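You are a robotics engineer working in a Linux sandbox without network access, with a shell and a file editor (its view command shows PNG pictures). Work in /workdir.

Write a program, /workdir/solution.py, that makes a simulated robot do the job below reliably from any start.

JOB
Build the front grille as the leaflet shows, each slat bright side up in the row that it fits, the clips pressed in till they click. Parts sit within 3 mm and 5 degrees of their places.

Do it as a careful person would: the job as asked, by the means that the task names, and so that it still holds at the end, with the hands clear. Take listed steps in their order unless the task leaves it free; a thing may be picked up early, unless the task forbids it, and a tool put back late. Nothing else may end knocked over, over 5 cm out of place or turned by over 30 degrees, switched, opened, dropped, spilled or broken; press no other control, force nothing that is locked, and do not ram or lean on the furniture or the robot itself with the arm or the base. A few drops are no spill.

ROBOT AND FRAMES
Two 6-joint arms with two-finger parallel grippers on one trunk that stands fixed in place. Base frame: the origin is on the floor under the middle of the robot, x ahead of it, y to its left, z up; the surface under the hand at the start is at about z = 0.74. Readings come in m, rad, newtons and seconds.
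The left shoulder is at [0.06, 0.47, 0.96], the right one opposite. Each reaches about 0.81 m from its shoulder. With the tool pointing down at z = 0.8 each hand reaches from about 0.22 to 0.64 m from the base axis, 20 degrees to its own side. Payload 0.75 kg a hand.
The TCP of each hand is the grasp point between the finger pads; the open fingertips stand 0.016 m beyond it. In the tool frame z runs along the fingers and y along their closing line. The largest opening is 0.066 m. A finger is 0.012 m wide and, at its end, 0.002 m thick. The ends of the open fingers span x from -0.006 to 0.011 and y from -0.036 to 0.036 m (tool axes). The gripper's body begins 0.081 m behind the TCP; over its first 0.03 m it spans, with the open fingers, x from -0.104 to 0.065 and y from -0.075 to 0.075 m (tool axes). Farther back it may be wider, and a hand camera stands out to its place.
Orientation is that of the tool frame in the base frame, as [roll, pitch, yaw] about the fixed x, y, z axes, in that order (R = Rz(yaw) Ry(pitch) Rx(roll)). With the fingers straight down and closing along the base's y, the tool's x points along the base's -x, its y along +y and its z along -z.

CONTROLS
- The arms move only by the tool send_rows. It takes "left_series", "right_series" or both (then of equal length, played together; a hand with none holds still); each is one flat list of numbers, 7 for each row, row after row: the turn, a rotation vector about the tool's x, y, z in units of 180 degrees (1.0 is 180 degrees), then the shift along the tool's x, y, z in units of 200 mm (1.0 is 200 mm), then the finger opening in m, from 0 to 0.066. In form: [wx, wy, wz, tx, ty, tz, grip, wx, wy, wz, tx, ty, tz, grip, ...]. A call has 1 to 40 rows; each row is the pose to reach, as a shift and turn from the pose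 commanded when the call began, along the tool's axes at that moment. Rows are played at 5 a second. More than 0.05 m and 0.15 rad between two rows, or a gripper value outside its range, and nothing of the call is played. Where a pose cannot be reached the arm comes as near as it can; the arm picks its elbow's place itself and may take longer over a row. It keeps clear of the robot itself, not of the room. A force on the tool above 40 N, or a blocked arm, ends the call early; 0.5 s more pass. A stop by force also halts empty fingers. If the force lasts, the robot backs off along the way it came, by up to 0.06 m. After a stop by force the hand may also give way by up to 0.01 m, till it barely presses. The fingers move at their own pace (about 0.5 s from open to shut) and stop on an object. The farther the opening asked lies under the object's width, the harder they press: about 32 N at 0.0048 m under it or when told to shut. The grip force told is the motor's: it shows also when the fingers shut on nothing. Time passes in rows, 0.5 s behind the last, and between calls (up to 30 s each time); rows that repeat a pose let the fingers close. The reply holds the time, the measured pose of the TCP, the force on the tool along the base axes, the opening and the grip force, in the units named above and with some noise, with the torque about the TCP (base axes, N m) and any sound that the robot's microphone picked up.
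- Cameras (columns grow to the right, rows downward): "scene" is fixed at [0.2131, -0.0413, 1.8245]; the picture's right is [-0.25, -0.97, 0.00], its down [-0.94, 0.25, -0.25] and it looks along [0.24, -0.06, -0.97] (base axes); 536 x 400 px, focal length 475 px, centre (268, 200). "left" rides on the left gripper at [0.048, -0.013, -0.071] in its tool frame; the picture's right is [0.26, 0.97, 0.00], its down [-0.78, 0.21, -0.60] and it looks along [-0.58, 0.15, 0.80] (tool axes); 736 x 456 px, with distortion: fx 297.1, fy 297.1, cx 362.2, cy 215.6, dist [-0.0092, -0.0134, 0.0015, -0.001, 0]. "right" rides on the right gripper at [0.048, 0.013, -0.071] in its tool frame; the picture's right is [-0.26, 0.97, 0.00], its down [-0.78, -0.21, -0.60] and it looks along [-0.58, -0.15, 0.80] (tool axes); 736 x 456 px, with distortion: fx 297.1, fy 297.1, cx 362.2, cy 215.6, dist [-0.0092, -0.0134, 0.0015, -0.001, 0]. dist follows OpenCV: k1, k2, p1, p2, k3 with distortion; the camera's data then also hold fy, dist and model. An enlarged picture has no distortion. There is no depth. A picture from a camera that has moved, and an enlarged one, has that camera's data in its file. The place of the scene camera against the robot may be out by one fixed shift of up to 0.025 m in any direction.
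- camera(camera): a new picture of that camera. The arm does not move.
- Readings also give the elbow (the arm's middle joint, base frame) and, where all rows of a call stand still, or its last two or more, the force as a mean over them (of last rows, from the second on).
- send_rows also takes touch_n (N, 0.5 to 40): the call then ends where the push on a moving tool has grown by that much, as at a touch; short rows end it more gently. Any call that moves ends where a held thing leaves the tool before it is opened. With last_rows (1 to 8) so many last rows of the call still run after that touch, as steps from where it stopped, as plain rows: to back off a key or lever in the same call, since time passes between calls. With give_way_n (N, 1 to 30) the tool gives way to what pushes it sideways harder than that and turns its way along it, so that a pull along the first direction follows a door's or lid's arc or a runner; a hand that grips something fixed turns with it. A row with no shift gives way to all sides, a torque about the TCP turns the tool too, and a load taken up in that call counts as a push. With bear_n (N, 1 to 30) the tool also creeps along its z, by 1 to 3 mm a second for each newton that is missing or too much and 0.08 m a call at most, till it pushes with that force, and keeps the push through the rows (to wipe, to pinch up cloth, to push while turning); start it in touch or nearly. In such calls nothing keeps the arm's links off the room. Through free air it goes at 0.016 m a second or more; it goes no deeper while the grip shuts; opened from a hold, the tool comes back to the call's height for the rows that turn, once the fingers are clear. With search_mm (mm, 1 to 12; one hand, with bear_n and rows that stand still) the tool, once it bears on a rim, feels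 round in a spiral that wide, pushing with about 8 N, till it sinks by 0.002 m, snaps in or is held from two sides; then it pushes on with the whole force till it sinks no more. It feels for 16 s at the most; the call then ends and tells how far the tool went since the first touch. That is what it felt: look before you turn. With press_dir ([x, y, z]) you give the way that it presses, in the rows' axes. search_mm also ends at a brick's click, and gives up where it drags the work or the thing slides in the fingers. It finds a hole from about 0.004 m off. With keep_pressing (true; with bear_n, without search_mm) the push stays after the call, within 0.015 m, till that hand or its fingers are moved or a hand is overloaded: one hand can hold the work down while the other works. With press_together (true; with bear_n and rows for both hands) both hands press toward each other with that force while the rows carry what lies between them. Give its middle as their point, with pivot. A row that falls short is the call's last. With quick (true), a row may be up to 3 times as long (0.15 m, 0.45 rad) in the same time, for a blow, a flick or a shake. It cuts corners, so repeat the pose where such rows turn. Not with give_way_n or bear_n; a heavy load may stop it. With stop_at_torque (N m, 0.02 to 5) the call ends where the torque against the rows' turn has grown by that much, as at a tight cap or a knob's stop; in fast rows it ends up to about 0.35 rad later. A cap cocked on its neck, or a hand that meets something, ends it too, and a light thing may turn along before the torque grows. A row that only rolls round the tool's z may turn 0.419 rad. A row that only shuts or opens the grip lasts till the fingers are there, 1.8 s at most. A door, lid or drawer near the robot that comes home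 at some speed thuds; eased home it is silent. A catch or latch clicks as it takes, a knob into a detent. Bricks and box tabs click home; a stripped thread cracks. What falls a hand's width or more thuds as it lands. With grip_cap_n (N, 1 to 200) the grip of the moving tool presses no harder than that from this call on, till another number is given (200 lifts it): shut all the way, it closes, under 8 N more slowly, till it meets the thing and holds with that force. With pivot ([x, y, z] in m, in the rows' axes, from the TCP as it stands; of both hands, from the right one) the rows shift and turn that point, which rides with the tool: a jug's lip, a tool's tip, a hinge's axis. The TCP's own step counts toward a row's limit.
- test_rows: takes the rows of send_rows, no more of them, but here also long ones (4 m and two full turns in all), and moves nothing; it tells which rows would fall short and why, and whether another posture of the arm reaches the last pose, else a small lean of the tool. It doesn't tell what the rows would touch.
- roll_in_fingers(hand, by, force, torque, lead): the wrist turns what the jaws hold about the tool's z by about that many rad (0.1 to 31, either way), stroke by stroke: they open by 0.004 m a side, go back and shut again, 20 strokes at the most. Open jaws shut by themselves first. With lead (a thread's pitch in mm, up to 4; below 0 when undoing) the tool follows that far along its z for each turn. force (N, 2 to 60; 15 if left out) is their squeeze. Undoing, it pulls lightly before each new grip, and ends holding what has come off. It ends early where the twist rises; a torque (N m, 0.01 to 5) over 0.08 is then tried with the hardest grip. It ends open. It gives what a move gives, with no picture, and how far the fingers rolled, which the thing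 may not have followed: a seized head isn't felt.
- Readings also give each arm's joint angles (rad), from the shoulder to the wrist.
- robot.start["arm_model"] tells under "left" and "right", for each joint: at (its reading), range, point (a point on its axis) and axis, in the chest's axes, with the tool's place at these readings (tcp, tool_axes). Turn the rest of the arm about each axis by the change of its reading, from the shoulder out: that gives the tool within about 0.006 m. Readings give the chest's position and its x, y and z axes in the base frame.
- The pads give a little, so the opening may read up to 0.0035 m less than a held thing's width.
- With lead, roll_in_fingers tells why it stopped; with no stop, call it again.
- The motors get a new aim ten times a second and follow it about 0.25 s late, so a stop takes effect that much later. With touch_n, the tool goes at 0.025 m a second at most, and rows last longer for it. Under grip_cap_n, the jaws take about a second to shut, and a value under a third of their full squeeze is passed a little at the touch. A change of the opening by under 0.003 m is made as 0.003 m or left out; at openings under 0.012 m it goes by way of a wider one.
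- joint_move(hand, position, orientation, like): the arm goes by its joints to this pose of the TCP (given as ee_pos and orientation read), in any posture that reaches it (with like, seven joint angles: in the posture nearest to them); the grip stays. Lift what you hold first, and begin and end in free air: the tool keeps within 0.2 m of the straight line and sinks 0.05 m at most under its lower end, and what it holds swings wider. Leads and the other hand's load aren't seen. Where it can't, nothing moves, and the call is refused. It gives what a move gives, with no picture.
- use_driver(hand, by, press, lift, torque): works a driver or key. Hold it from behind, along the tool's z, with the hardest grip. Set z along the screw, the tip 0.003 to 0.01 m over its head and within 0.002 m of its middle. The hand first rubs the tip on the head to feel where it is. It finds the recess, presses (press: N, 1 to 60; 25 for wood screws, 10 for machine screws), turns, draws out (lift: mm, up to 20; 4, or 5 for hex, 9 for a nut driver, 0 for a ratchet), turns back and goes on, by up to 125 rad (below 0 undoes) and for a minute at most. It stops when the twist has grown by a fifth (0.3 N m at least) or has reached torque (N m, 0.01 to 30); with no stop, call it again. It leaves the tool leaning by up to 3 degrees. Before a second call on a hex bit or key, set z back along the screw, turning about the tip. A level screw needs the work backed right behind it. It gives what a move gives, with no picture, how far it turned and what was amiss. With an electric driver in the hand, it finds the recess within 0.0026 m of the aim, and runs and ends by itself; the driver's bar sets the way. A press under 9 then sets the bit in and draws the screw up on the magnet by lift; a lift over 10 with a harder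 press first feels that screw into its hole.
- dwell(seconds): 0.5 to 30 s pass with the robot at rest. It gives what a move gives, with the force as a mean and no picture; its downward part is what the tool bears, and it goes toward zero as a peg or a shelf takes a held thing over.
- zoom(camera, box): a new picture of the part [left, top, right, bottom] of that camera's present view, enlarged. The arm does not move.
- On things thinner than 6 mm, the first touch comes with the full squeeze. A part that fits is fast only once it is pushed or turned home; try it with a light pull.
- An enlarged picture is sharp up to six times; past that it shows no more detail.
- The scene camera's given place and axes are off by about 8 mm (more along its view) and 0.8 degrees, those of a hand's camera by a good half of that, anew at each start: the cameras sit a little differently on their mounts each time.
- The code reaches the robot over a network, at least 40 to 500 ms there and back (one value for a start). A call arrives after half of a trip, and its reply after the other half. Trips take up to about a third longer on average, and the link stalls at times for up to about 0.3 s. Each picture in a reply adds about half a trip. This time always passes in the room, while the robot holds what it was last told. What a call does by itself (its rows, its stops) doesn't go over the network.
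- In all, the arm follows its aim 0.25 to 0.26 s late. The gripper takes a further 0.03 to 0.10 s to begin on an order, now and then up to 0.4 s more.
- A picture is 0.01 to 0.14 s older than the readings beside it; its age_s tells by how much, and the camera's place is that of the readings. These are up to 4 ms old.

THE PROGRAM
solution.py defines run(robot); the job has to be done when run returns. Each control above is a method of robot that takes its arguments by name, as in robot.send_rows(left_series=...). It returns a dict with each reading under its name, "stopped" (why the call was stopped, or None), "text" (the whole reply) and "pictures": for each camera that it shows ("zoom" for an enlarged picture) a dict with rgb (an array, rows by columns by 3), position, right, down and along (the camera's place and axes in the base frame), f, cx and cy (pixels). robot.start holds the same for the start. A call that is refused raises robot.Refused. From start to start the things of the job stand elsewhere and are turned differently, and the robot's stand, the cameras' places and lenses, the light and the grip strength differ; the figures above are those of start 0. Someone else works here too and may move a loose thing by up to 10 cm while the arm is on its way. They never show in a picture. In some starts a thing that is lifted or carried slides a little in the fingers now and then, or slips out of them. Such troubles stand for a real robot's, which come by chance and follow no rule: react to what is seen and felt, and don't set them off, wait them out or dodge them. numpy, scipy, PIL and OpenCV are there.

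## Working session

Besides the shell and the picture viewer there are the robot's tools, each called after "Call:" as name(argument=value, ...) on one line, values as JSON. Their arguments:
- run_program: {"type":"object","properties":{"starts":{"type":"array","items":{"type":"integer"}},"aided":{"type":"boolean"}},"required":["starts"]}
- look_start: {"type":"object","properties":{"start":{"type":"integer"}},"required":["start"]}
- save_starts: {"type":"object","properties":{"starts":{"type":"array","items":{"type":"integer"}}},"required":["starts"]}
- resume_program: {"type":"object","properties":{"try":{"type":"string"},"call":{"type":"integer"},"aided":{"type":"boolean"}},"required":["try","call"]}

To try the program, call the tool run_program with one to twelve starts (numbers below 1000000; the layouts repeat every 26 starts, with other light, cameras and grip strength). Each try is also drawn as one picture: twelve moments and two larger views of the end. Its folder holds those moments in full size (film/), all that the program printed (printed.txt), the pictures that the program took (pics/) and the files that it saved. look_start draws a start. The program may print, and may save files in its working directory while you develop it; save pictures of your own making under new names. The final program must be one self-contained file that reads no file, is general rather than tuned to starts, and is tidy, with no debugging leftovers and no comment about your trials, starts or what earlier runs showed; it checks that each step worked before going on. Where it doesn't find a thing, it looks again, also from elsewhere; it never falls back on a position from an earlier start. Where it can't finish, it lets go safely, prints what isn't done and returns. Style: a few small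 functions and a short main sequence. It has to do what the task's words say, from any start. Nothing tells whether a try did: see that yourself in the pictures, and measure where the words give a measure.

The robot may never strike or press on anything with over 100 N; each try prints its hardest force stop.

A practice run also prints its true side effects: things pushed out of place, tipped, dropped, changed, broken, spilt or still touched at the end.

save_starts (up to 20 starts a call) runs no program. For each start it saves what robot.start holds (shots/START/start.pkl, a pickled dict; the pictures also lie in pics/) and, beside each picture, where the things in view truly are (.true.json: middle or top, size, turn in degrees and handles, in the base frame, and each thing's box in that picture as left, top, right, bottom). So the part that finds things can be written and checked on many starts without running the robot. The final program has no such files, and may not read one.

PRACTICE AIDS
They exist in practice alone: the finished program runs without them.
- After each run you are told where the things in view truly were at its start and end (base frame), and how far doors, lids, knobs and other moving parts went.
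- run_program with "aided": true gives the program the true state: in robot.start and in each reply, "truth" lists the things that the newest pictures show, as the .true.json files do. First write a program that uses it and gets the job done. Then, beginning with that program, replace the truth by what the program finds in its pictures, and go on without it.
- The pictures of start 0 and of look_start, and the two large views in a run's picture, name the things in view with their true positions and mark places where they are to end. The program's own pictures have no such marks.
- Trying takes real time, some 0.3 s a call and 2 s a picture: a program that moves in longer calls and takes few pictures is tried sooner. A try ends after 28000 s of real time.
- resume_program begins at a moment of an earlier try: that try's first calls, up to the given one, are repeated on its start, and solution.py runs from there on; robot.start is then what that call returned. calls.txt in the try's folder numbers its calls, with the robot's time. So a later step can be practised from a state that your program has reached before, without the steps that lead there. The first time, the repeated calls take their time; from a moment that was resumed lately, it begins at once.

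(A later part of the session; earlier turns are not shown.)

```bash
cd /workdir && cat src/c_arm.py src/h_hands.py
```

```text
# ---------------------------------------------------------------- arms

UPPER_ARM, FOREARM, HAND = np.array([0.05955, 0, 0.3]), 0.3, 0.199744
LOW = np.array([-2.0, -1.7, 0.5, -2.9, 0.25, -2.95])
HIGH = np.array([2.0, 1.2, 2.3, 2.9, 1.9, 2.95])
LEEWAY = np.array([0.1, 0.015, 0.25, 0.08, 0.1, 0.06])
PARKS = np.array([[1.5, 0.3, 1.2, 0, 1.5, 0], [2.3, 0.7, 0.85, 0, 1.45, 0]])
DOWN = turned(Y, 180)
OPEN, SHUT = 0.066, 0.003
FINGER = np.array([[15.7, -1.5, 8.3, 2.2], [-10, -10.7, 13.5, 13.3],
                   [-30, -18, 22, 24], [-74, -33, 34, 31]]) / 1000
FINGER_SIDE = np.array([[-1.5, 15.7], [8.3, 15.7], [17.3, -30], [7.8, -30],
                        [2.1, -1.6], [-8.4, -30], [-18.9, -30]]) / 1000


def finger_solids(width):
    """Each finger as convex pieces between its cross-sections (z, x from, x to, thickness)."""
    rings = [[[x, width / 2 + y, z] for x in (near, far) for y in (0, thick)] for z, near, far, thick in FINGER]
    return [np.array(a + b) * [1, side, 1] for a, b in zip(rings, rings[1:]) for side in (1, -1)]


def forward(shoulder, q):
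    T = pose(shoulder, q[0] * Z) @ pose(turn=q[1] * Y) @ pose(UPPER_ARM, (q[2] - np.pi / 2) * Y)
    T = T @ pose(FOREARM * X, q[3] * X) @ pose(turn=q[4] * Y) @ pose(turn=q[5] * X)
    return T @ pose(HAND * X, np.pi / 2 * Y)


def inverse(shoulder, T):
    """Joint angles with the elbow up and the wrist bent down; None if out of reach."""
    x, y, z = T[:3, 3] - HAND * T[:3, 2] - shoulder
    upper, span, kink = norm(UPPER_ARM), norm([x, y, z]), np.arctan2(UPPER_ARM[0], UPPER_ARM[2])
    if not 0.1 < span < upper + FOREARM - 1e-5:
        return None
    lift = np.arccos((upper ** 2 + span ** 2 - FOREARM ** 2) / (2 * upper * span))
    bend = np.arccos((upper ** 2 + FOREARM ** 2 - span ** 2) / (2 * upper * FOREARM))
    q = [np.arctan2(y, x), np.arctan2(np.hypot(x, y), z) - lift - kink, np.pi - bend + kink]
    M = pose(turn=(np.pi / 2 - q[1] - q[2]) * Y) @ pose(turn=-q[0] * Z) @ T
    wrist = [np.arctan2(M[1, 2], -M[2, 2]), np.arccos(M[0, 2]), np.arctan2(M[0, 1], -M[0, 0])]
    return np.array(q + wrist)


def hidden_share(shoulder, eye, q):
    """How much of the table an arm at q hides from a camera at eye."""
    tool, elbow = forward(shoulder, q), apply(pose(shoulder, q[0] * Z) @ pose(turn=q[1] * Y), UPPER_ARM)
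    joints = np.array([shoulder, elbow, apply(tool, -HAND * Z), tool[:3, 3]])
    links = np.linspace(joints[:-1], joints[1:], 12).reshape(-1, 3)
    rays = unit(grid([0.3, -0.7], [0.68, 0.6], TABLE, 0.03).reshape(-1, 1, 3) - eye)
    return (norm(np.cross(rays, links - eye), axis=2).min(axis=1) < 0.05).mean()


class Arm:
    """One arm. Poses are true ones; joint angles are those that the motors read."""

    def __init__(self, robot, side):
        self.robot, self.side = robot, side
        self.shoulder = np.array([0.06, 0.47 if side == "left" else -0.47, 0.96])
        self.base, self.offsets, self.tip = np.eye(4), np.zeros(6), np.eye(4)
        self.clicks = 0
        self.take(robot.start)
        self.given_mount = inv(self.read) @ camera_pose(robot.start["pictures"][side])
        self.mount = self.given_mount
        self.grip, self.load, self.grasp = OPEN, None, None
        self.way, self.error = np.zeros(6), np.zeros(6)
        self.parks = PARKS * [np.sign(self.shoulder[1]), 1, 1, 1, 1, 1]
        eye = robot.start["pictures"]["scene"]["position"]
        self.parked = min(self.parks, key=partial(hidden_share, self.shoulder, eye))
        self.aim, self.goal, self.lost = None, self.q, True

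    def take(self, reply):
        self.reply = reply
        turn = Rotation.from_euler("xyz", reply[self.side + "_orientation"]).as_rotvec()
        self.read = pose(reply[self.side + "_ee_pos"], turn)
        self.q = inverse(self.shoulder, self.read)
        self.width = reply[self.side + "_grip_width"]
        self.clicks += "snap" in str(reply.get("heard"))

    def tool(self, q=None):
        return self.base @ forward(self.shoulder, (self.q if q is None else q) + self.offsets) @ self.tip

    def solve(self, T, leeway=0):
        q = inverse(self.shoulder, inv(self.base) @ T @ inv(self.tip))
        if q is None:
            return None
        q = q - self.offsets
        return q if (q > LOW - leeway).all() and (q < HIGH + leeway).all() else None

    def command(self, q):
        """The pose to command so that sag and friction leave the joints at q."""
        reach = norm((forward(self.shoulder, q)[:3, 3] - self.shoulder)[:2])
        sag = np.array([0, 0.038, 0.019, 0, 0.004, 0]) * reach
        friction = np.array([0.005, 0.026 * reach, 0.007, 0.002, 0.003, 0.004])
        return forward(self.shoulder, q - sag + friction * self.way - self.error)

    def jump(self, q):
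        """Goes to q by the joints, which also makes the commanded pose known."""
        self.way, self.error = np.zeros(6), np.zeros(6)
        aim, mirror = self.command(q), -1 if self.side == "left" else 1
        self.take(self.robot.joint_move(
            hand=self.side, position=aim[:3, 3].tolist(),
            orientation=Rotation.from_matrix(aim[:3, :3]).as_euler("xyz").tolist(),
            like=(np.insert(q, 2, 0) * [mirror, 1, 1, 1, mirror, 1, mirror]).tolist()))
        self.aim, self.goal, self.lost = aim, q, False

    def send(self, aims, **options):
        """Plays commanded poses; tells whether all of them were played."""
        rows, last = [], self.aim
        for aim in aims:
            step = step_to(last, aim)
            count = int(max(norm(step[:3]) / 0.048, norm(step[3:]) / 0.145)) + 1
            rows += [stepped(last, step * (k + 1) / count) for k in range(count)]
            last = aim
        for first in range(0, len(rows), 40):
            moves = [inv(self.aim) @ row for row in rows[first:first + 40]]
            series = [[*turn_of(move) / np.pi, *move[:3, 3] / 0.2, self.grip] for move in moves]
            self.take(self.robot.send_rows(**{self.side + "_series": np.ravel(series).tolist()},
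                                           **options))
            self.aim = self.aim @ moves[-1]
            if self.reply["stopped"]:
                self.aim, self.goal, self.lost = self.read, self.q, True
                return False
        return True

    def follow(self, path, rest=None, **options):
        aims = []
        for q in path:
            self.way = np.clip(self.way + (q - self.goal) / 0.002, -1, 1)
            self.goal = q
            aims.append(self.command(q))
        if rest is not None:
            aims.append(aims[-1])
            self.way = rest
        return self.send(aims + [self.command(self.goal)], **options)

    def swing(self, a, b, pace=0.04):
        """Rows of joint angles from a to b that start and end gently."""
        probes = [self.tool(a + (b - a) * t) for t in np.linspace(0, 1, 9)]
        steps = np.array([step_to(A, B) for A, B in zip(probes, probes[1:])])
        size = np.maximum(norm(steps[:, :3], axis=1), 0.3 * norm(steps[:, 3:], axis=1)).max()
        count = int(8 * size / pace) + 1
        shares = np.cumsum([0.5] + [1] * (count - 1) + [0.5]) / count
        return [a + (b - a) * share for share in shares]

    def line(self, B, pace):
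        """Rows of joint angles for a straight move."""
        A = self.tool(self.goal)
        step = step_to(A, B)
        count = int(max(norm(step[:3]), 0.2 * norm(step[3:])) / pace) + 1
        path = [self.solve(stepped(A, step * (k + 1) / count), LEEWAY) for k in range(count)]
        if any(q is None for q in path):
            raise Trouble("a straight move is out of reach")
        return path

    def slide(self, T, pace=0.006):
        return self.follow(self.line(T, pace))

    def settle(self, T, onward):
        """Comes to rest at T with each joint's friction taken up toward the pose onward; tells whether it got there."""
        q, beyond = self.solve(T, LEEWAY), self.solve(onward, LEEWAY)
        if q is None or beyond is None:
            raise Trouble("a pose is out of reach")
        run_up = np.sign(beyond - q) * [0.010, 0.016, 0.012, 0.012, 0.012, 0.016]
        path = [q - run_up * share for share in (1, 1, 0.7, 0.4, 0.15, 0)]
        for count in (1, 2, 3):
            if not self.follow(path, np.clip((beyond - q) / 0.008, -1, 1)):
                return False
            self.error = self.error + (self.q - q) / count
        LOG('settle', mm(step_to(self.tool(), T)))
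        return True

    def close_in(self, target, way):
        """Comes to target() by a smooth move along way, anew if it ends a little off; returns how far off it is."""
        shift = np.zeros(3)
        for count in range(4):
            start = pose(shift - way) @ target()
            ready = self.slide(start) and self.settle(start, pose(way) @ start)
            if not (ready and self.slide(pose(shift) @ target(), 0.005)):
                return np.inf
            miss = step_to(self.tool(), target())[:3]
            weighed = norm(miss @ target()[:3, :3] * [1, 0.5, 1])
            LOG('miss', mm(miss), mm(weighed))
            if not 0.0017 + 0.0005 * count < weighed < 0.008:
                break
            shift += np.clip(0.6 * miss, -0.0015, 0.0015)
        return weighed

    def relax(self):
        """Takes back the push against the joints' friction, lest they creep on."""
        self.way = np.zeros(6)
        self.follow([])

    def rest(self):
        self.send([self.aim] * 2)

    def set_grip(self, width, **options):
        self.grip = min(width, OPEN)
        return self.send([self.aim] * 2, **options)

    def look(self, window=None):
        if window is None:
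            picture = self.robot.camera(camera=self.side)["pictures"][self.side]
        else:
            picture = self.robot.zoom(camera=self.side, box=list(window))["pictures"]["zoom"]
        view = View(picture, self.tool() @ self.mount)
        view.q, view.width = self.q, self.width
        return view

    def unfingered(self, view):
        return view.without(view.T @ inv(self.mount), finger_solids(view.width), 5)


# ---------------------------------------------------------------- handling parts

GENTLE, FIRM = 5, 200


def close_on(arm, part, tool, grasp, slack=0.004):
    """Shuts the fingers for a grasp meant for the pose tool; the pads centre the part, the rest stays."""
    for force in (GENTLE, FIRM) if part.is_clip else (FIRM,):
        arm.set_grip(0, grip_cap_n=force)
        LOG('grip', force, mm(arm.width), arm.reply[arm.side + '_finger_force'], arm.reply['t'])
    held = inv(grasp.pose)
    shift = step_to(held, inv(arm.tool()) @ tool @ held)
    LOG('closed', arm.side, mm(arm.width), mm(grasp.width), mm(shift))
    if arm.width < SHUT or abs(arm.width - grasp.width) > slack:
        arm.set_grip(max(arm.width, grasp.width) + 0.008)
        return False
    arm.load, arm.grasp = part, grasp._replace(pose=inv(stepped(held, shift * [1, 0, 1, 0, 1, 0])))
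    return True


def let_go(arm):
    arm.load = None
    arm.set_grip(max(arm.width, arm.grasp.width) + 0.009)


def check_grip(arm):
    if arm.width < SHUT:
        arm.load = None
        raise Trouble("the part slipped out of the fingers")


def lifts_stand(bench, arm):
    """Whether the hand's camera sees the clip stand elsewhere than in its place on the table."""
    if "stand" not in bench.things:
        return False
    view = arm.look().without(bench.things["stand"][1], STAND_SOLIDS, 10)
    yellow = cv2.erode(np.uint8((yellowness(view) > 0.55) & (view.light > 30)), np.ones((3, 3)))
    LOG('stand', round(100 * yellow.mean(), 2))
    return yellow.mean() > 0.004


def come_down(bench, part, T, take):
    """Looks that the part is still at T and brings the open fingers round it; tells whether they got there."""
    arm, tool = take.arm, take.tool
    q = arm.solve(raised(tool, 0.04) @ pose(-0.05 * Z), LEEWAY / 2)
    view = bench.look_from(arm, arm.solve(raised(tool, LIFT), LEEWAY) if q is None else q)
    if part.shown and not shows(view, T, part.shown):
        raise Trouble("the part is no longer where it was seen")
    arm.set_grip(take.opening)
    along_pads = unit(tool[2, 1] * tool[:3, 1] - Z)
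    miss = arm.close_in(lambda: tool, 0.028 * along_pads)
    if part.is_clip and T[2, 2] > 0.9:  # any lower, and the fingers would pinch its post too
        arm.relax()
    return miss < 0.007


def pick(bench, part, T, take):
    arm, tool = take.arm, take.tool
    held = come_down(bench, part, T, take) and close_on(arm, part, tool, take.grasp, 0.03 if part.is_clip else 0.004)
    arm.slide(raised(tool, LIFT), 0.008)
    if not held:
        raise Trouble("the fingers did not get hold of the part")
    check_grip(arm)
    if part.is_clip and lifts_stand(bench, arm):
        arm.slide(tool, 0.005)
        let_go(arm)
        arm.slide(raised(tool, LIFT), 0.008)
        raise Trouble("the stand came up with the clip")
    return arm


def drag(bench, part, T, take, end, force):
    """Pinches the part, draws it over the table till the hand is at end, and lets go."""
    arm = take.arm
    if come_down(bench, part, T, take):
        arm.set_grip(0, grip_cap_n=force)
        LOG('pinched', mm(arm.width))
        try:
            if arm.width > SHUT:
                arm.slide(raised(take.tool, (end - take.tool)[2, 3]), 0.003)
                arm.slide(end, 0.004)
                LOG('dragged', mm(arm.width), mm(step_to(arm.tool(), end)[:3]))
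        finally:
            arm.set_grip(max(arm.width + 0.009, take.opening))
    arm.slide(raised(arm.tool(), LIFT), 0.008)


def inspect_clip(bench, arm):
    """Makes known how the clip lies in the fingers."""
    if not -0.002 < arm.width - arm.grasp.width < 0:
        raise Trouble("the clip is askew in the fingers")
    for view in itertools.islice(bench.side_views(arm), 3):
        check_grip(arm)
        held = measure_held(view, arm.tool(), inv(arm.grasp.pose))
        if held is not None:
            arm.grasp = arm.grasp._replace(pose=inv(held))
            return
    raise Trouble("the clip is not to be seen in the fingers")


def hand_over(bench, giver, hold):
    def target():
        giver.take(taker.reply)
        return giver.tool() @ inv(giving) @ taking

    part, taker, (giving, taking) = giver.load, hold.arm, hold.tool
    bench.park(taker)
    bench.travel(giver, giver.solve(giving))
    giver.rest()
    check_grip(giver)
    taker.set_grip(hold.grasp.width + 0.012)
    bench.travel(taker, taker.solve(target() @ pose(-0.06 * Z), LEEWAY))
    held = taker.close_in(target, 0.022 * taking[:3, 2]) < 0.004 and close_on(taker, part, target(), hold.grasp)
    leaver = giver if held else taker
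    if held:
        let_go(giver)
    leaver.slide(leaver.tool(leaver.goal) @ pose(-0.05 * Z), 0.008)
    bench.park(leaver)
    if not held:
        raise Trouble("the other hand did not get hold of the part")
    return taker


def lower(arm, tool):
    """Lowers the held part, swaying it past the edges, till it is blocked; returns what is missing."""
    part = arm.load
    trace = []
    corners = itertools.cycle(rectangle(*part.sway) @ (tool @ inv(arm.grasp.pose))[:3, :2].T)
    missing = step_to(tool, arm.tool())[:3]
    for height in np.arange(part.entry + 0.001, -0.006, -0.002):
        lag = missing[2] - height
        sway = (missing[2] > part.entry / 4) * (lag > 0.0045 if part.is_clip else np.clip(lag / 0.006, 1, 1.5))
        aim = pose(sway * next(corners) + height * Z) @ tool
        if arm.solve(aim, LEEWAY) is not None:
            arm.slide(aim, 0.003)
        check_grip(arm)
        missing = step_to(tool, arm.tool())[:3]
        trace.append('%.1f,%.1f,%.1f' % tuple(mm(missing @ OUT['frame'][:3, :3] - part.is_clip * height * Z)))
        if missing[2] - height > (0.012 if not part.is_clip else 0.009 if missing[2] > part.entry / 4 else 0.004):
            break
    LOG('low', mm(missing[2]), *trace)
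    return missing


def insert(bench, arm, tool):
    """Lowers the held part into its place and lets go, unless it is a clip that misses its hole."""
    bench.travel(arm, arm.solve(raised(tool, LIFT), LEEWAY))
    check_grip(arm)
    arm.settle(raised(tool, arm.load.entry + 0.006), tool)
    missing = lower(arm, tool)
    if not arm.load.is_clip or missing[2] < 0.011 and norm(missing[:2]) < 0.006:
        arm.slide(raised(tool, max(0, missing[2] - 0.003)))
        let_go(arm)
    arm.slide(raised(tool, LIFT), 0.008)


def set_down(bench, arm):
    """Lays what the hand holds, as flat as it can, on the barest spot of the table that it reaches."""
    def lowered(tool):
        return raised(tool, TABLE + 0.001 - min(apply(T, body.points)[:, 2].min() for body, T in carried(arm, tool)))

    def cost(tool):
        under = bench.scene.sample(taken, bench.scene.project(apply(tool @ held, arm.load.body.points))[None])
        return 20 * np.nan_to_num(under, nan=1).mean() + norm(tool[:2, 3] - [0.46, 0.6 * arm.shoulder[1]])

    things, held = bench.obstacles() + [(Body(bench.grille), bench.frame)], inv(arm.grasp.pose)
    taken = sum(cv2.dilate(greyness(bench.scene), np.ones((size, size))) > 0.5 for size in (9, 25)).astype(np.float32)
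    spots = grid([0.36, -0.64], [0.62, 0.66], 0, 0.04).reshape(-1, 3)
    flat = min((lowered(DOWN @ turned(Y, lean)) for lean in range(-39, 40, 3)),
               key=lambda tool: apply(tool @ held, arm.load.body.middle)[2] + 0.01 * tool[2, 2])
    for tool in sorted((pose(spot) @ turned(Z, yaw) @ flat for spot in spots for yaw in range(0, 360, 15)), key=cost):
        above = arm.solve(raised(tool, LIFT))
        if above is not None and arm.solve(tool) is not None and gaps(carried(arm, tool), things).min() > 0.03:
            bench.travel(arm, above)
            arm.slide(tool, 0.008)
            let_go(arm)
            arm.slide(raised(tool, LIFT), 0.008)
            return
    raise Trouble("there is no spot to lay the part on")


def press(bench, T):
    """Presses the head of the clip at T with shut fingertips till it clicks or bears the greatest force."""
    hold = min(holds(bench.arms, shut_fingertips(), T, [], [0]), key=lambda hold: hold.cost, default=None)
    if hold is None:
        raise Trouble("the clip is out of reach")
    arm, tool, clicks, steer = hold.arm, hold.tool, bench.clicks(), 0 * Z
    bench.park(bench.other(arm))
    bench.travel(arm, arm.solve(raised(tool, LIFT)))
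    arm.set_grip(0)
    arm.settle(raised(tool, 0.022), tool)
    for depth in np.arange(0.002, 0.06, 0.004):
        aim = pose(steer - depth * Z) @ tool
        if arm.solve(aim, LEEWAY) is None:
            break
        arm.slide(aim, 0.004)
        drift, force = apply(arm.tool(), TIP) - apply(tool, TIP), arm.reply[arm.side + "_wrist_force"]
        if bench.clicks() > clicks or arm.lost or norm(force) > 37 or norm(drift) > 0.0085:
            break
        steer = steer - 1.5 * (drift - drift.clip(-0.001, 0.001)) * [1, 1, 0]
    LOG('press', mm(depth), mm(drift), force, mm(steer[:2]), tool[:3, 2].round(1), bench.clicks() - clicks)
    arm.slide(raised(tool, LIFT), 0.008)
```

```bash
cd /workdir && cat src/i_job.py
```

```text
# ---------------------------------------------------------------- the job

TRIES = 10
DECK = 0.024
TAPS = np.insert([[0, 0], [0, 0], *circle(0.0022, 5), *circle(0.004, 7)], 2, 0, axis=1)
GRILLE = Body([prism(FRAME_OUTLINE, 0, FRAME_HEIGHT), prism(SURROUND_OUTER, 0, 0.036)])
EASY, HARD, FAR, REACH = 8.5, 25, 0.69, 0.765
HEADS = [prism(circle(0.009) + hole, DECK, 0.051) for hole in HOLES]
ROWS = 0.054 - 0.027 * np.arange(5)
OPEN_GRILLE = Body([prism(FRAME_OUTLINE, 0, FLOOR)] + [prism(rail, 0, 0.036) for rail in RAILS]
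                   + [box([-0.14, y - 0.005, 0], [0.14, y + 0.005, DECK - 0.002]) for y in ROWS])


def move_part(bench, part, T, things, targets, chance):
    """Takes the part at T to whichever target is the easiest; returns that target's index."""
    def puts(arms, held=None):
        return [put for target in targets for put in holds(arms, part, target, fixed + things[:1], [0.009], held=held)]

    fixed = bench.obstacles()
    takes = [take._replace(cost=2.5 * take.cost + chance()) for take in takes_of(bench.arms, part, T, fixed + things)]
    if not takes:
        raise Trouble("the part lies where no hand can take it")
    ends = puts(bench.arms)
    take = (plan(bench, part, takes, ends) or sorted(takes, key=lambda take: take.cost))[0]
    arm = pick(bench, part, T, eased(part, T, take, fixed + things) if part.is_clip else take)
    taps = iter(TAPS)
    for _ in TAPS:
        if part.is_clip:
            inspect_clip(bench, arm)
        chain = plan(bench, part, [Hold(arm, arm.grasp, arm.tool(), None, 0)], ends + puts([arm], arm.grasp))
        if not chain:
            break
        if len(chain) > 2:
            arm = hand_over(bench, arm, chain[1])
            continue
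        insert(bench, arm, pose(next(taps)) @ chain[1].tool)
        if not arm.load:
            return np.argmin([norm((target - chain[1].tool)[:3, 3]) for target in targets])
    raise Trouble("the part does not get into its place")


def slat_guesses(bench, length):
    for view in bench.sightings():
        score, surround = spot_surround(bench.scene)
        view = view.without(surround, SURROUND_SOLIDS, 6) if score > 0.45 else view
        yield from (T for T, _ in sorted(spot_slats(view), key=lambda slat: abs(slat[1] - length)))


def look_at_bar(bench, guess, again=True):
    """Views centred on the bar at the guess, and the poses of that bar and of those beside it."""
    views = bench.look_across(guess, 0.25, SLAT_GAZES)
    if not views:
        return [], []
    bars = spot_slats(views[0].without(bench.frame, bench.grille, 1), guess[:2, 3] + [[-0.25], [0.25]])
    aside = [(abs(apply(inv(guess), T[:3, 3])[1]), T) for T, _ in bars]
    bar = next((T for distance, T in aside if distance < 0.015), guess)
    if again and norm((bar - guess)[:2, 3]) > 0.02:
        return look_at_bar(bench, bar, False)
    return views, [bar] + [T for distance, T in aside if distance < 0.06 and T is not bar]


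def find_slat(bench, length):
    """The pose and length of the slat of this length, and the other slats near it."""
    for guess in slat_guesses(bench, length):
        views, bars = look_at_bar(bench, guess)
        slats = [measure_slat(views, T) or (raised(T, -0.004), 0.3) for T in bars]
        for T, found in slats:
            if found == length:
                return T, length, [(slat_part(other).body, S) for S, other in slats if norm((S - T)[:3, 3]) > 0.008]
    raise Trouble("the slat is nowhere to be seen")


def slat_seat(bench, row):
    return bench.frame @ pose([0, ROWS[row], 0.016])


def fit_slat(bench, chance, row):
    """Sets the slat into its row; one of another length that lies there is taken out instead."""
    bench.survey()
    T, length, neighbours = bench.stray or find_slat(bench, SLAT_LENGTHS[row])
    floor = Body([prism(FRAME_OUTLINE, 0, 0.008)]), bench.frame
    seats = [slat_seat(bench, row)] if length == SLAT_LENGTHS[row] else []
    move_part(bench, slat_part(length), T, [floor] + neighbours, seats, chance)


def slat_sits(bench, row):
    """Whether the right slat lies in this row, bright side up and with both ends down."""
    views = bench.look_across(slat_seat(bench, row), 0.27, SLAT_GAZES)
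    bench.measure_frame(views)
    seat, ends = slat_seat(bench, row), np.outer([-0.15, 0.15], X) + 0.007 * Z
    T, length = measure_slat(views, raised(seat, 0.012)) or (None, None)
    LOG('SEATED', length and mm(step_to(np.eye(4), inv(seat) @ T)))
    bench.stray = length and (T, length, [])
    return length == SLAT_LENGTHS[row] and norm(apply(T, ends) - apply(seat, ends), axis=1).max() < 0.006


def measure_surround(bench, guess, on_frame):
    """The surround's pose near the guess; None if it is not there."""
    def off_surround(view):
        return -view.light if on_frame else view.warmth

    def fit(shift):
        spread = [0.01, 0.01, 0.004, 0.02, 0.02, 0.05]
        return fit_outline(pose(shift) @ guess, views, surround_edges, off_surround, spread, (14, 6, 3, 3))

    views = bench.look_across(guess, 0.27, WIDE_GAZES)
    for shifts in ([0 * Z], grid([-0.028] * 2, [0.03] * 2, 0, 0.014).reshape(-1, 3)) if views else ():
        T, share = max(map(fit, shifts), key=lambda option: option[1])
        LOG('surround', round(share, 2), mm(step_to(guess, T)))
        if share > 0.6:
            return T


def find_surround(bench):
    if bench.stray is not None:
        return bench.stray
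    for view in bench.sightings():
        score, guess = spot_surround(view)
        T = measure_surround(bench, guess, False) if score > 0.3 else None
        if T is not None:
            return T
    raise Trouble("the surround is nowhere to be seen")


def fit_surround(bench, chance):
    bench.survey()
    T = find_surround(bench)
    deck = Body([prism(FRAME_OUTLINE, 0, DECK)]), bench.frame
    move_part(bench, surround_part(), T, [deck], [raised(bench.frame, DECK)], chance)


def surround_sits(bench):
    """Whether the surround lies flat on the deck; if so, the frame's place is taken from it."""
    T, bench.stray = measure_surround(bench, raised(bench.frame, DECK), True), None
    if T is None:
        T = measure_surround(bench, raised(bench.frame_hint(bench.overview())[0], DECK), True)
    if T is None:
        return False
    heights = apply(T, prism(SURROUND_OUTER, 0, 0))[:, 2] - TABLE - DECK
    LOG('SEATED', mm(heights[:4]))
    if -0.007 < heights.min() and heights.max() < 0.0035:
        bench.frame = pose([*T[:2, 3], TABLE], yaw_of(T) * Z)
        bench.grille[1:] = [prism(SURROUND_OUTER, 0, 0.04), *HEADS]
        return True
    if heights.mean() > 0:
        bench.stray = T
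    return False


def off_grille(bench, T):
    """How far the head of the clip at T is from the grille, seen from above."""
    return GRILLE.distance(apply(inv(bench.frame), [apply(T, 0.005 * Z) * [1, 1, 0] + TABLE * Z]))


def around_clip(bench, T, clips):
    fallen = off_grille(bench, T) < 0.001
    return [(OPEN_GRILLE if fallen else GRILLE, bench.frame)] + [(clip_part().body, S) for S in clips if S is not T]


def on_stand(bench, T):
    return "stand" in bench.things and gap(clip_part().body, T, *bench.things["stand"]) < 0.006


def hardness(bench, T, clips, shift=0 * Z):
    """The cost of the easiest take of the clip at T, were the stand shifted with what is on it."""
    things = [(body, pose(shift * (name == "stand")) @ S) for name, (body, S) in bench.things.items()]
    things += around_clip(bench, T, clips)
    takes = takes_of(bench.arms, clip_part(), pose(shift * on_stand(bench, T)) @ T, things)
    return min((take.cost for take in takes), default=40)


def inward(arm, T):
    """The level way from T to the arm's shoulder."""
    return (apply(arm.base, arm.shoulder) - T[:3, 3]) * [1, 1, 0]


def farness(bench, T):
    return min(norm(inward(arm, T)) for arm in bench.arms)


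def look_for_clips(bench, place, chance):
    """The loose clips around a place; if none is plain to see, one that the stand's posts hide in part."""
    views = bench.look_around(np.r_[place[:2], TABLE + 0.015], chance=chance)
    if not views:
        return []
    bench.measure_stand(views)
    views = [view.without(bench.frame, bench.grille, 1) for view in views]
    clips = measure_clips(views, place)
    if not clips and "stand" in bench.things:
        views = [view.without(bench.things["stand"][1], STAND_SOLIDS[1:], 1, blackness(view) > 0.5) for view in views]
        LOG('behind posts')
        clips = measure_clips(views, place, 0.017)[:1]
    return [T for T in clips if off_grille(bench, T) > 0.004]


def clips_at(bench, places, visited, chance):
    """The clips around these places, each with its hardness, till an easy one turns up."""
    found = []
    for place in places:
        if farness(bench, pose(place)) > REACH or any(norm(place - other) < 0.025 for other in visited):
            continue
        visited.append(place)
        clips = look_for_clips(bench, place, chance)
        found += [(hardness(bench, T, clips), T) for T in clips if all(norm((T - S)[:3, 3]) > 0.008 for _, S in found)]
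        LOG('hardness', [round(float(cost), 1) for cost, _ in found])
        if any(cost < EASY for cost, _ in found):
            break
    return found


def clips_on_grille(bench):
    """A clip that has fallen on the grille, if one is seen; it counts as an easy one."""
    def masked(views, T=bench.frame, solids=HEADS):
        return [view.without(T, solids, 3) for view in views]

    wide = masked([bench.scene] + bench.look_across(bench.frame, 0.27, WIDE_GAZES))
    for _ in range(3):
        score, place = max((spot_fallen_clip(view, bench.frame) for view in wide), key=lambda spot: spot[0])
        LOG('blot', round(score, 2), mm(apply(inv(bench.frame), place)[:2]))
        near = pose(place, yaw_of(bench.frame) * Z)
        close = masked(bench.look_across(near, 0.19, GAP_GAZES)) if score > 0.5 else []
        T = measure_fallen_clip(close, place) if close else None
        if T is not None:
            return [(0, T)]
        wide = masked(wide, near, [box([-0.015] * 3, [0.015] * 3)])
    return []


def find_clips(bench, chance):
    """Some loose clips, the easiest first, and whether that one is easy."""
    visited = []
    for count, view in enumerate(bench.sightings()):
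        spots = sorted(spot_clips(view), key=lambda spot: 6 * (spot[0][0] < 0.33) + 4 * spot[1] + chance())
        found = clips_at(bench, [place for place, _ in spots], visited, chance)
        if count == 0 and not found:
            posts = apply(bench.things["stand"][1], POSTS) if "stand" in bench.things else []
            found = clips_at(bench, posts, [], chance) or clips_on_grille(bench)
        if found:
            found.sort(key=lambda clip: clip[0] + chance() / 3)
            return [T for _, T in found], found[0][0] < EASY
    raise Trouble("no clip is to be seen")


def stand_hold(bench, shift):
    """The best hold on a post by which the stand can be slid that far; None if there is none."""
    part, (body, T) = stand_part(), bench.things["stand"]
    things = [thing for thing in bench.obstacles() if thing[0] is not body] + [(GRILLE, bench.frame)]
    starts, ends = (holds(bench.arms, part, S, things, [0.012]) for S in (T, pose(shift) @ T))
    pairs = [(a.cost + b.cost, a) for a in starts for b in ends if a.arm is b.arm and a.grasp is b.grasp]
    return min(pairs, key=lambda pair: pair[0], default=(0, None))[1]


def helpful_shift(bench, clips):
    """The free shift of the stand that makes the clips on or behind it easiest to take; None if none helps."""
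    stand, T = bench.things["stand"]
    things = [thing for thing in bench.obstacles() if thing[0] is not stand] + [(GRILLE, bench.frame)]
    things += [(clip_part().body, S) for S in clips if not on_stand(bench, S)]
    clips = [S for S in clips if on_stand(bench, S) or hardness(bench, S, []) > HARD]
    options = [(sum(hardness(bench, S, []) for S in clips) - 2, None)]
    for shift in map(np.array, itertools.product((0, -0.03, -0.06), (-0.18, -0.1, 0.1, 0.18), [0])):
        way = [(stand, pose(share * shift) @ T) for share in (0.25, 0.5, 0.75, 1)]
        if clips and gaps(way, things).min() > 0.012:
            options.append((sum(hardness(bench, S, [], shift) for S in clips) + 10 * norm(shift), shift))
    options.sort(key=lambda option: option[0])
    LOG('shifts', *['%.1f %s' % (cost, shift if shift is None else mm(shift[:2])) for cost, shift in options[:4]], [round(float(o[0]) + 2, 1) for o in options if o[1] is None])
    return next(shift for _, shift in options if shift is None or stand_hold(bench, shift))


def slide_stand(bench, shift):
    take = stand_hold(bench, shift)
    if take is None:
        raise Trouble("the stand is out of reach")
    drag(bench, stand_part(), bench.things["stand"][1], take, pose(shift) @ take.tool, FIRM)


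def return_stand(bench, _):
    slide_stand(bench, -stand_offset(bench))


def stand_is_home(bench):
    return norm(stand_offset(bench)) < 0.02


def stand_offset(bench):
    """How far the stand is from where it stood before it was drawn near."""
    bench.survey()
    if "stand" not in bench.things:
        raise Trouble("the stand is not to be seen")
    bench.measure_stand(bench.look_around(bench.things["stand"][1][:3, 3] + 0.02 * Z, 2))
    return bench.things["stand"][1][:3, 3] - bench.stand_home


def nearer(take, T, things):
    """The hand's pose with the clip at T drawn toward the shoulder by a free way; None if there is none."""
    arm, way, hand = take.arm, unit(inward(take.arm, T)), hand_body(take.opening)
    needed = gaps([(hand, take.tool)], things).clip(0.002, 0.007) - 0.001
    for length, swerve in itertools.product((0.08, 0.05), (0, 20, -20, 40, -40)):
        step = length * np.r_[apply(turned(Z, swerve), way), 2.5 * np.cross(way, Z)]
        clips = [stepped(raised(T, 0.006), share * step) for share in (0.1, 0.3, 0.5, 0.75, 1)]
        tools = [S @ inv(T) @ take.tool for S in clips]
        bodies = [(clip_part().body, S) for S in clips] + [(hand, tool) for tool in tools]
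        if all(arm.solve(tool, LEEWAY / 2) is not None for tool in tools) and (gaps(bodies, things) > needed).all():
            return tools[-1]


def draw_near(bench, T, things, chance):
    """Draws a clip at the end of the arms' reach nearer, lest it slip out of it; tells whether that was tried."""
    if farness(bench, T) > FAR:
        takes = sorted(takes_of(bench.arms, clip_part(), T, things), key=lambda take: take.cost + chance() / 3)
        for take in takes[:3]:
            take = eased(clip_part(), T, take, things)
            end = nearer(take, T, things)
            LOG('near', take.arm.side, mm(norm(inward(take.arm, T))), mm(apply(take.grasp.pose, TIP)), round(take.cost, 1), take.opening, end if end is None else mm(step_to(take.tool, end)[:3]))
            if end is not None:
                drag(bench, clip_part(), T, take, end, GENTLE)
                return True
    return False


def clip_seat(bench, hole, height):
    return bench.frame @ pose([*hole, DECK + SURROUND_HEIGHT + height])


def fit_clip(bench, chance):
    """Sets a clip into one of the open holes, or first draws it or its stand near."""
    if not surround_sits(bench) and len(bench.holes) == len(HOLES):
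        return fit_surround(bench, chance)
    bench.survey()
    clips, easy = find_clips(bench, chance)
    if not easy and "stand" in bench.things and bench.stand_home is None:
        shift = helpful_shift(bench, clips)
        if shift is not None:
            bench.stand_home = bench.things["stand"][1][:3, 3]
            return slide_stand(bench, shift)
    things, seats = around_clip(bench, clips[0], clips), [clip_seat(bench, hole, 0.004) for hole in bench.holes]
    if not draw_near(bench, clips[0], things + bench.obstacles(), chance):
        index = move_part(bench, clip_part(), clips[0], things, seats, chance)
        bench.holes.insert(0, bench.holes.pop(index))


def has_clip(bench, hole):
    """Whether a clip's dark head covers the hole."""
    def light(view, points):
        return view.sample(view.light, view.project(apply(seat, np.insert(points, 2, 0, axis=1)))[None])

    seat, head, rail = clip_seat(bench, hole, 0.002), circle(0.0065), circle(0.004) - [0.028 * np.sign(hole[0]), 0]
    views = bench.look_across(seat, 0.2, [np.eye(4)])
    LOG('head', [round(float(np.percentile(light(view, head), 70) / np.median(light(view, rail))), 2) for view in views])
    return any(np.percentile(light(view, head), 70) < 0.7 * np.median(light(view, rail)) for view in views)


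def clip_sits(bench):
    """Whether a clip stands in one of the open holes; if so, it is pressed till there is one more click."""
    for _ in range(4):
        surround_sits(bench)
        hole = next((hole for hole in bench.holes if has_clip(bench, hole)), None)
        if hole is None:
            return False
        if bench.clicks() == bench.earlier_clicks:
            press(bench, clip_seat(bench, hole, 0.0022))
        if bench.clicks() > bench.earlier_clicks:
            break
    else:
        print("Not done: a clip stands in its hole but has not clicked")
    bench.holes.remove(hole)
    return True


# ---------------------------------------------------------------- the main sequence

def tried(bench, action, *arguments):
    """The action's result; None if it ran into trouble, was refused, or had too little in view for a fit."""
    try:
        return action(bench, *arguments)
    except (Trouble, bench.robot.Refused, ValueError, IndexError, cv2.error) as trouble:
        LOG('TROUBLE', trouble, '' if isinstance(trouble, Trouble) else 'Error ' + __import__('traceback').format_exc())
        print("Setback:", trouble)


def free_hand(bench, arm):
    """Raises the hand if it is low, and lays down what it still holds."""
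    arm.rest()
    if arm.tool()[2, 3] < TABLE + 0.06:
        arm.slide(raised(arm.tool(), 0.05), 0.008)
    if arm.load and arm.width > SHUT:
        set_down(bench, arm)
    arm.load = None


def attempt(bench, work, check):
    """Repeats a step, with more and more chance in its plan, till it is seen to be done."""
    rng = np.random.default_rng(0)
    bench.earlier, bench.stray, bench.earlier_clicks = None, None, bench.clicks()
    for count in range(TRIES):
        LOG('=====', NAME(bench, work), count)
        if not any(arm.load for arm in bench.arms):
            tried(bench, work, partial(rng.uniform, 0, 3 * count))
        for arm in bench.arms:
            tried(bench, free_hand, arm)
        if not any(arm.load for arm in bench.arms) and tried(bench, check):
            return True
    return False


def steps():
    """Each step's name, its work and its check, in the leaflet's order."""
    slats = [(f"slat {row + 1}", partial(fit_slat, row=row), partial(slat_sits, row=row)) for row in range(5)]
    clips = [(f"clip {count + 1}", fit_clip, clip_sits) for count in range(4)]
    return [*slats, ("the surround", fit_surround, surround_sits), *clips]


def run(robot):
    left = steps()
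    for trust_scene in (True, False, True):
        bench = Bench(robot)
        if tried(bench, Bench.set_up, trust_scene):
            while left and attempt(bench, *left[0][1:]):
                left.pop(0)
            break
    for name, _, _ in left:
        print("Not done:", name)
    if bench.stand_home is not None and not attempt(bench, return_stand, stand_is_home):
        print("Not done: putting the clip stand back")
    tried(bench, Bench.park, *bench.arms)
```

```bash
cd /workdir && ls runs | tail -12 && cat dev/lg.sh && grep -h -E "^.*(closed|held|stand )" runs/085_start1132/log.txt | head -40; sed -n 1,24p src/g_plan.py
```

```text
083_start1106
084_start3009
085_start1121
085_start1122
085_start1124
085_start1126
085_start1130
085_start1132
085_start1137
085_start1138
085_start1143
085_start1158
#!/bin/bash
# lg.sh run start [pattern of lines to drop] [from call] [to call]
grep -v '^ \|^$' /workdir/runs/$(printf %03d $1)_start$2/log.txt | awk -v a=${4:-0} -v b=${5:-99999} '$1>=a && $1<=b' | grep -Ev " (${3:-zzz})" | tr -s ' ' | sed 's/\[ /[/g; s/ \]/]/g' | cut -c1-230
112 closed left 9.0 10.0 [-0.  -0.   0.3 -0.5 -1.8 -2. ]
162 closed left 9.0 10.0 [-1.   0.3 -0.4 -1.7 -2.7  1. ]
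213 closed left 9.0 10.0 [-0.7  0.7 -0.  -1.4 -1.4 -1.7]
264 closed left 8.7 10.0 [ 0.7  0.3  0.6  0.4  4.  -1.7]
315 closed left 8.7 10.0 [-0.2 -0.2 -0.2  1.8 -1.1 -4.9]
366 closed right 19.4 20.0 [-0.2 -0.1  0.3  1.7  0.2 -1.7]
426 closed right 16.2 17.0 [ 2.4  0.5  2.2 -1.6  6.5 -0.8]
428 stand 0.0
431 held 0.75 0.77 [0.2 3.3] 0 [ 0.4 -1.4]
433 STOP send_rows stopped in row 5 (right hand): the held thing left the tool; the commanded pose is now the measured one
501 closed left 16.5 17.0 [ 1.   1.8  0.9 -5.2 -0.  -3.6]
503 stand 0.0
506 held 0.74 0.61 [-0.6  1.6] 3 [-0.4 -0.4]
517 closed right 16.5 17.0 [-0.7  2.  -1.8 -8.1 -7.7 -3.7]
523 held 0.76 0.59 [1.7 2.6] 0 [-0.6 -1.2]
608 closed right 6.7 6.6 [ 4.  -0.8  1.   2.8  9.6 -2.1]
610 stand 0.0
675 closed right 16.5 17.0 [-0.1 -0.6 -0.2  1.  -1.2  1.4]
677 stand 0.0
680 held 0.73 0.6 [ 0.7 -0.1] 0 [ 0.8 -1.2]
807 closed right 36.5 38.0 [ 0.4 -0.4 -1.1  8.7  1.9 -5.6]
809 stand 0.01
812 held 0.69 0.39 [-3.   0.7] 168 [ 0.8 -1.8]
813 STOP send_rows stopped in row 14 (right hand): the held thing left the tool; the commanded pose is now the measured one
813 TROUBLE the right arm was stopped: stopped in row 14 (right hand): the held thing left the tool; the commanded pose is now the measured one 
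914 closed right 6.1 6.6 [-0.6  0.3 -0.3  1.6 -2.6 -1.2]
916 stand 0.0
919 held 0.77 0.64 [1.2 4.3] -11 [ 1.4 -1.2]
930 closed left 16.5 17.0 [-0.2  1.1 -1.3  2.5  2.9  4.9]
936 held 0.75 0.6 [0.6 2.3] 0 [-0.4 -0.2]
1062 closed right 0.0 6.6 [-1.4  0.  -0.7  0.4 -2.4  1.4]
1149 closed right 0.0 6.6 [-0.1  0.8 -0.7 -3.  -0.2 -2.6]
1236 closed right 0.0 6.6 [ 1.2 -0.9 -0.2 -0.2 -0.   2.3]
1323 closed right 0.0 6.6 [ 0.3 -0.4 -0.3  5.5  3.5 -0.5]
1411 closed right 0.0 6.6 [ 0.6 -0.  -3.3  0.3  2.7  1.5]
1508 closed right 16.2 17.0 [ 0.1  0.3  0.7 -2.7 -2.2 -1.9]
1510 stand 0.0
1513 held 0.76 0.65 [0.5 0.8] 1 [ 0.8 -1.4]
1556 ===== the stand 0
# ---------------------------------------------------------------- planning grasps

TIP = np.array([0.0034, 0, 0.0157])
Grasp = collections.namedtuple("Grasp", "pose spot width cost")
Hold = collections.namedtuple("Hold", "arm grasp tool opening cost")


class Part:
    """A kind of part: its body, its grasps, and the turns after which it looks the same."""

    def __init__(self, solids, spins, entry=0.0, sway=(0, 0)):
        self.body, self.grasps = Body(solids), []
        self.twins = [turned(Z, spin) for spin in spins]
        self.entry, self.sway, self.is_clip = entry, sway, solids is CLIP_SOLIDS
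        self.shown = solids[:1] if self.is_clip else [] if solids is STAND_SOLIDS else solids

    def add_grasps(self, spot, width, beyond, leans, cost):
        """Grasps that close along the spot's y axis, the fingertips reaching beyond it."""
        for lean in sorted({*leans, *np.negative(leans)}):
            self.grasps.append(Grasp(spot @ turned(Y, lean) @ DOWN @ pose(beyond * Z - TIP), spot[:3, 3], width, cost))


def slat_part(length):
    part = Part([box([-length / 2, -0.005, -0.008], [length / 2, 0.005, 0.008])], (0, 180), 0.016, (0.004, 0.002))
```

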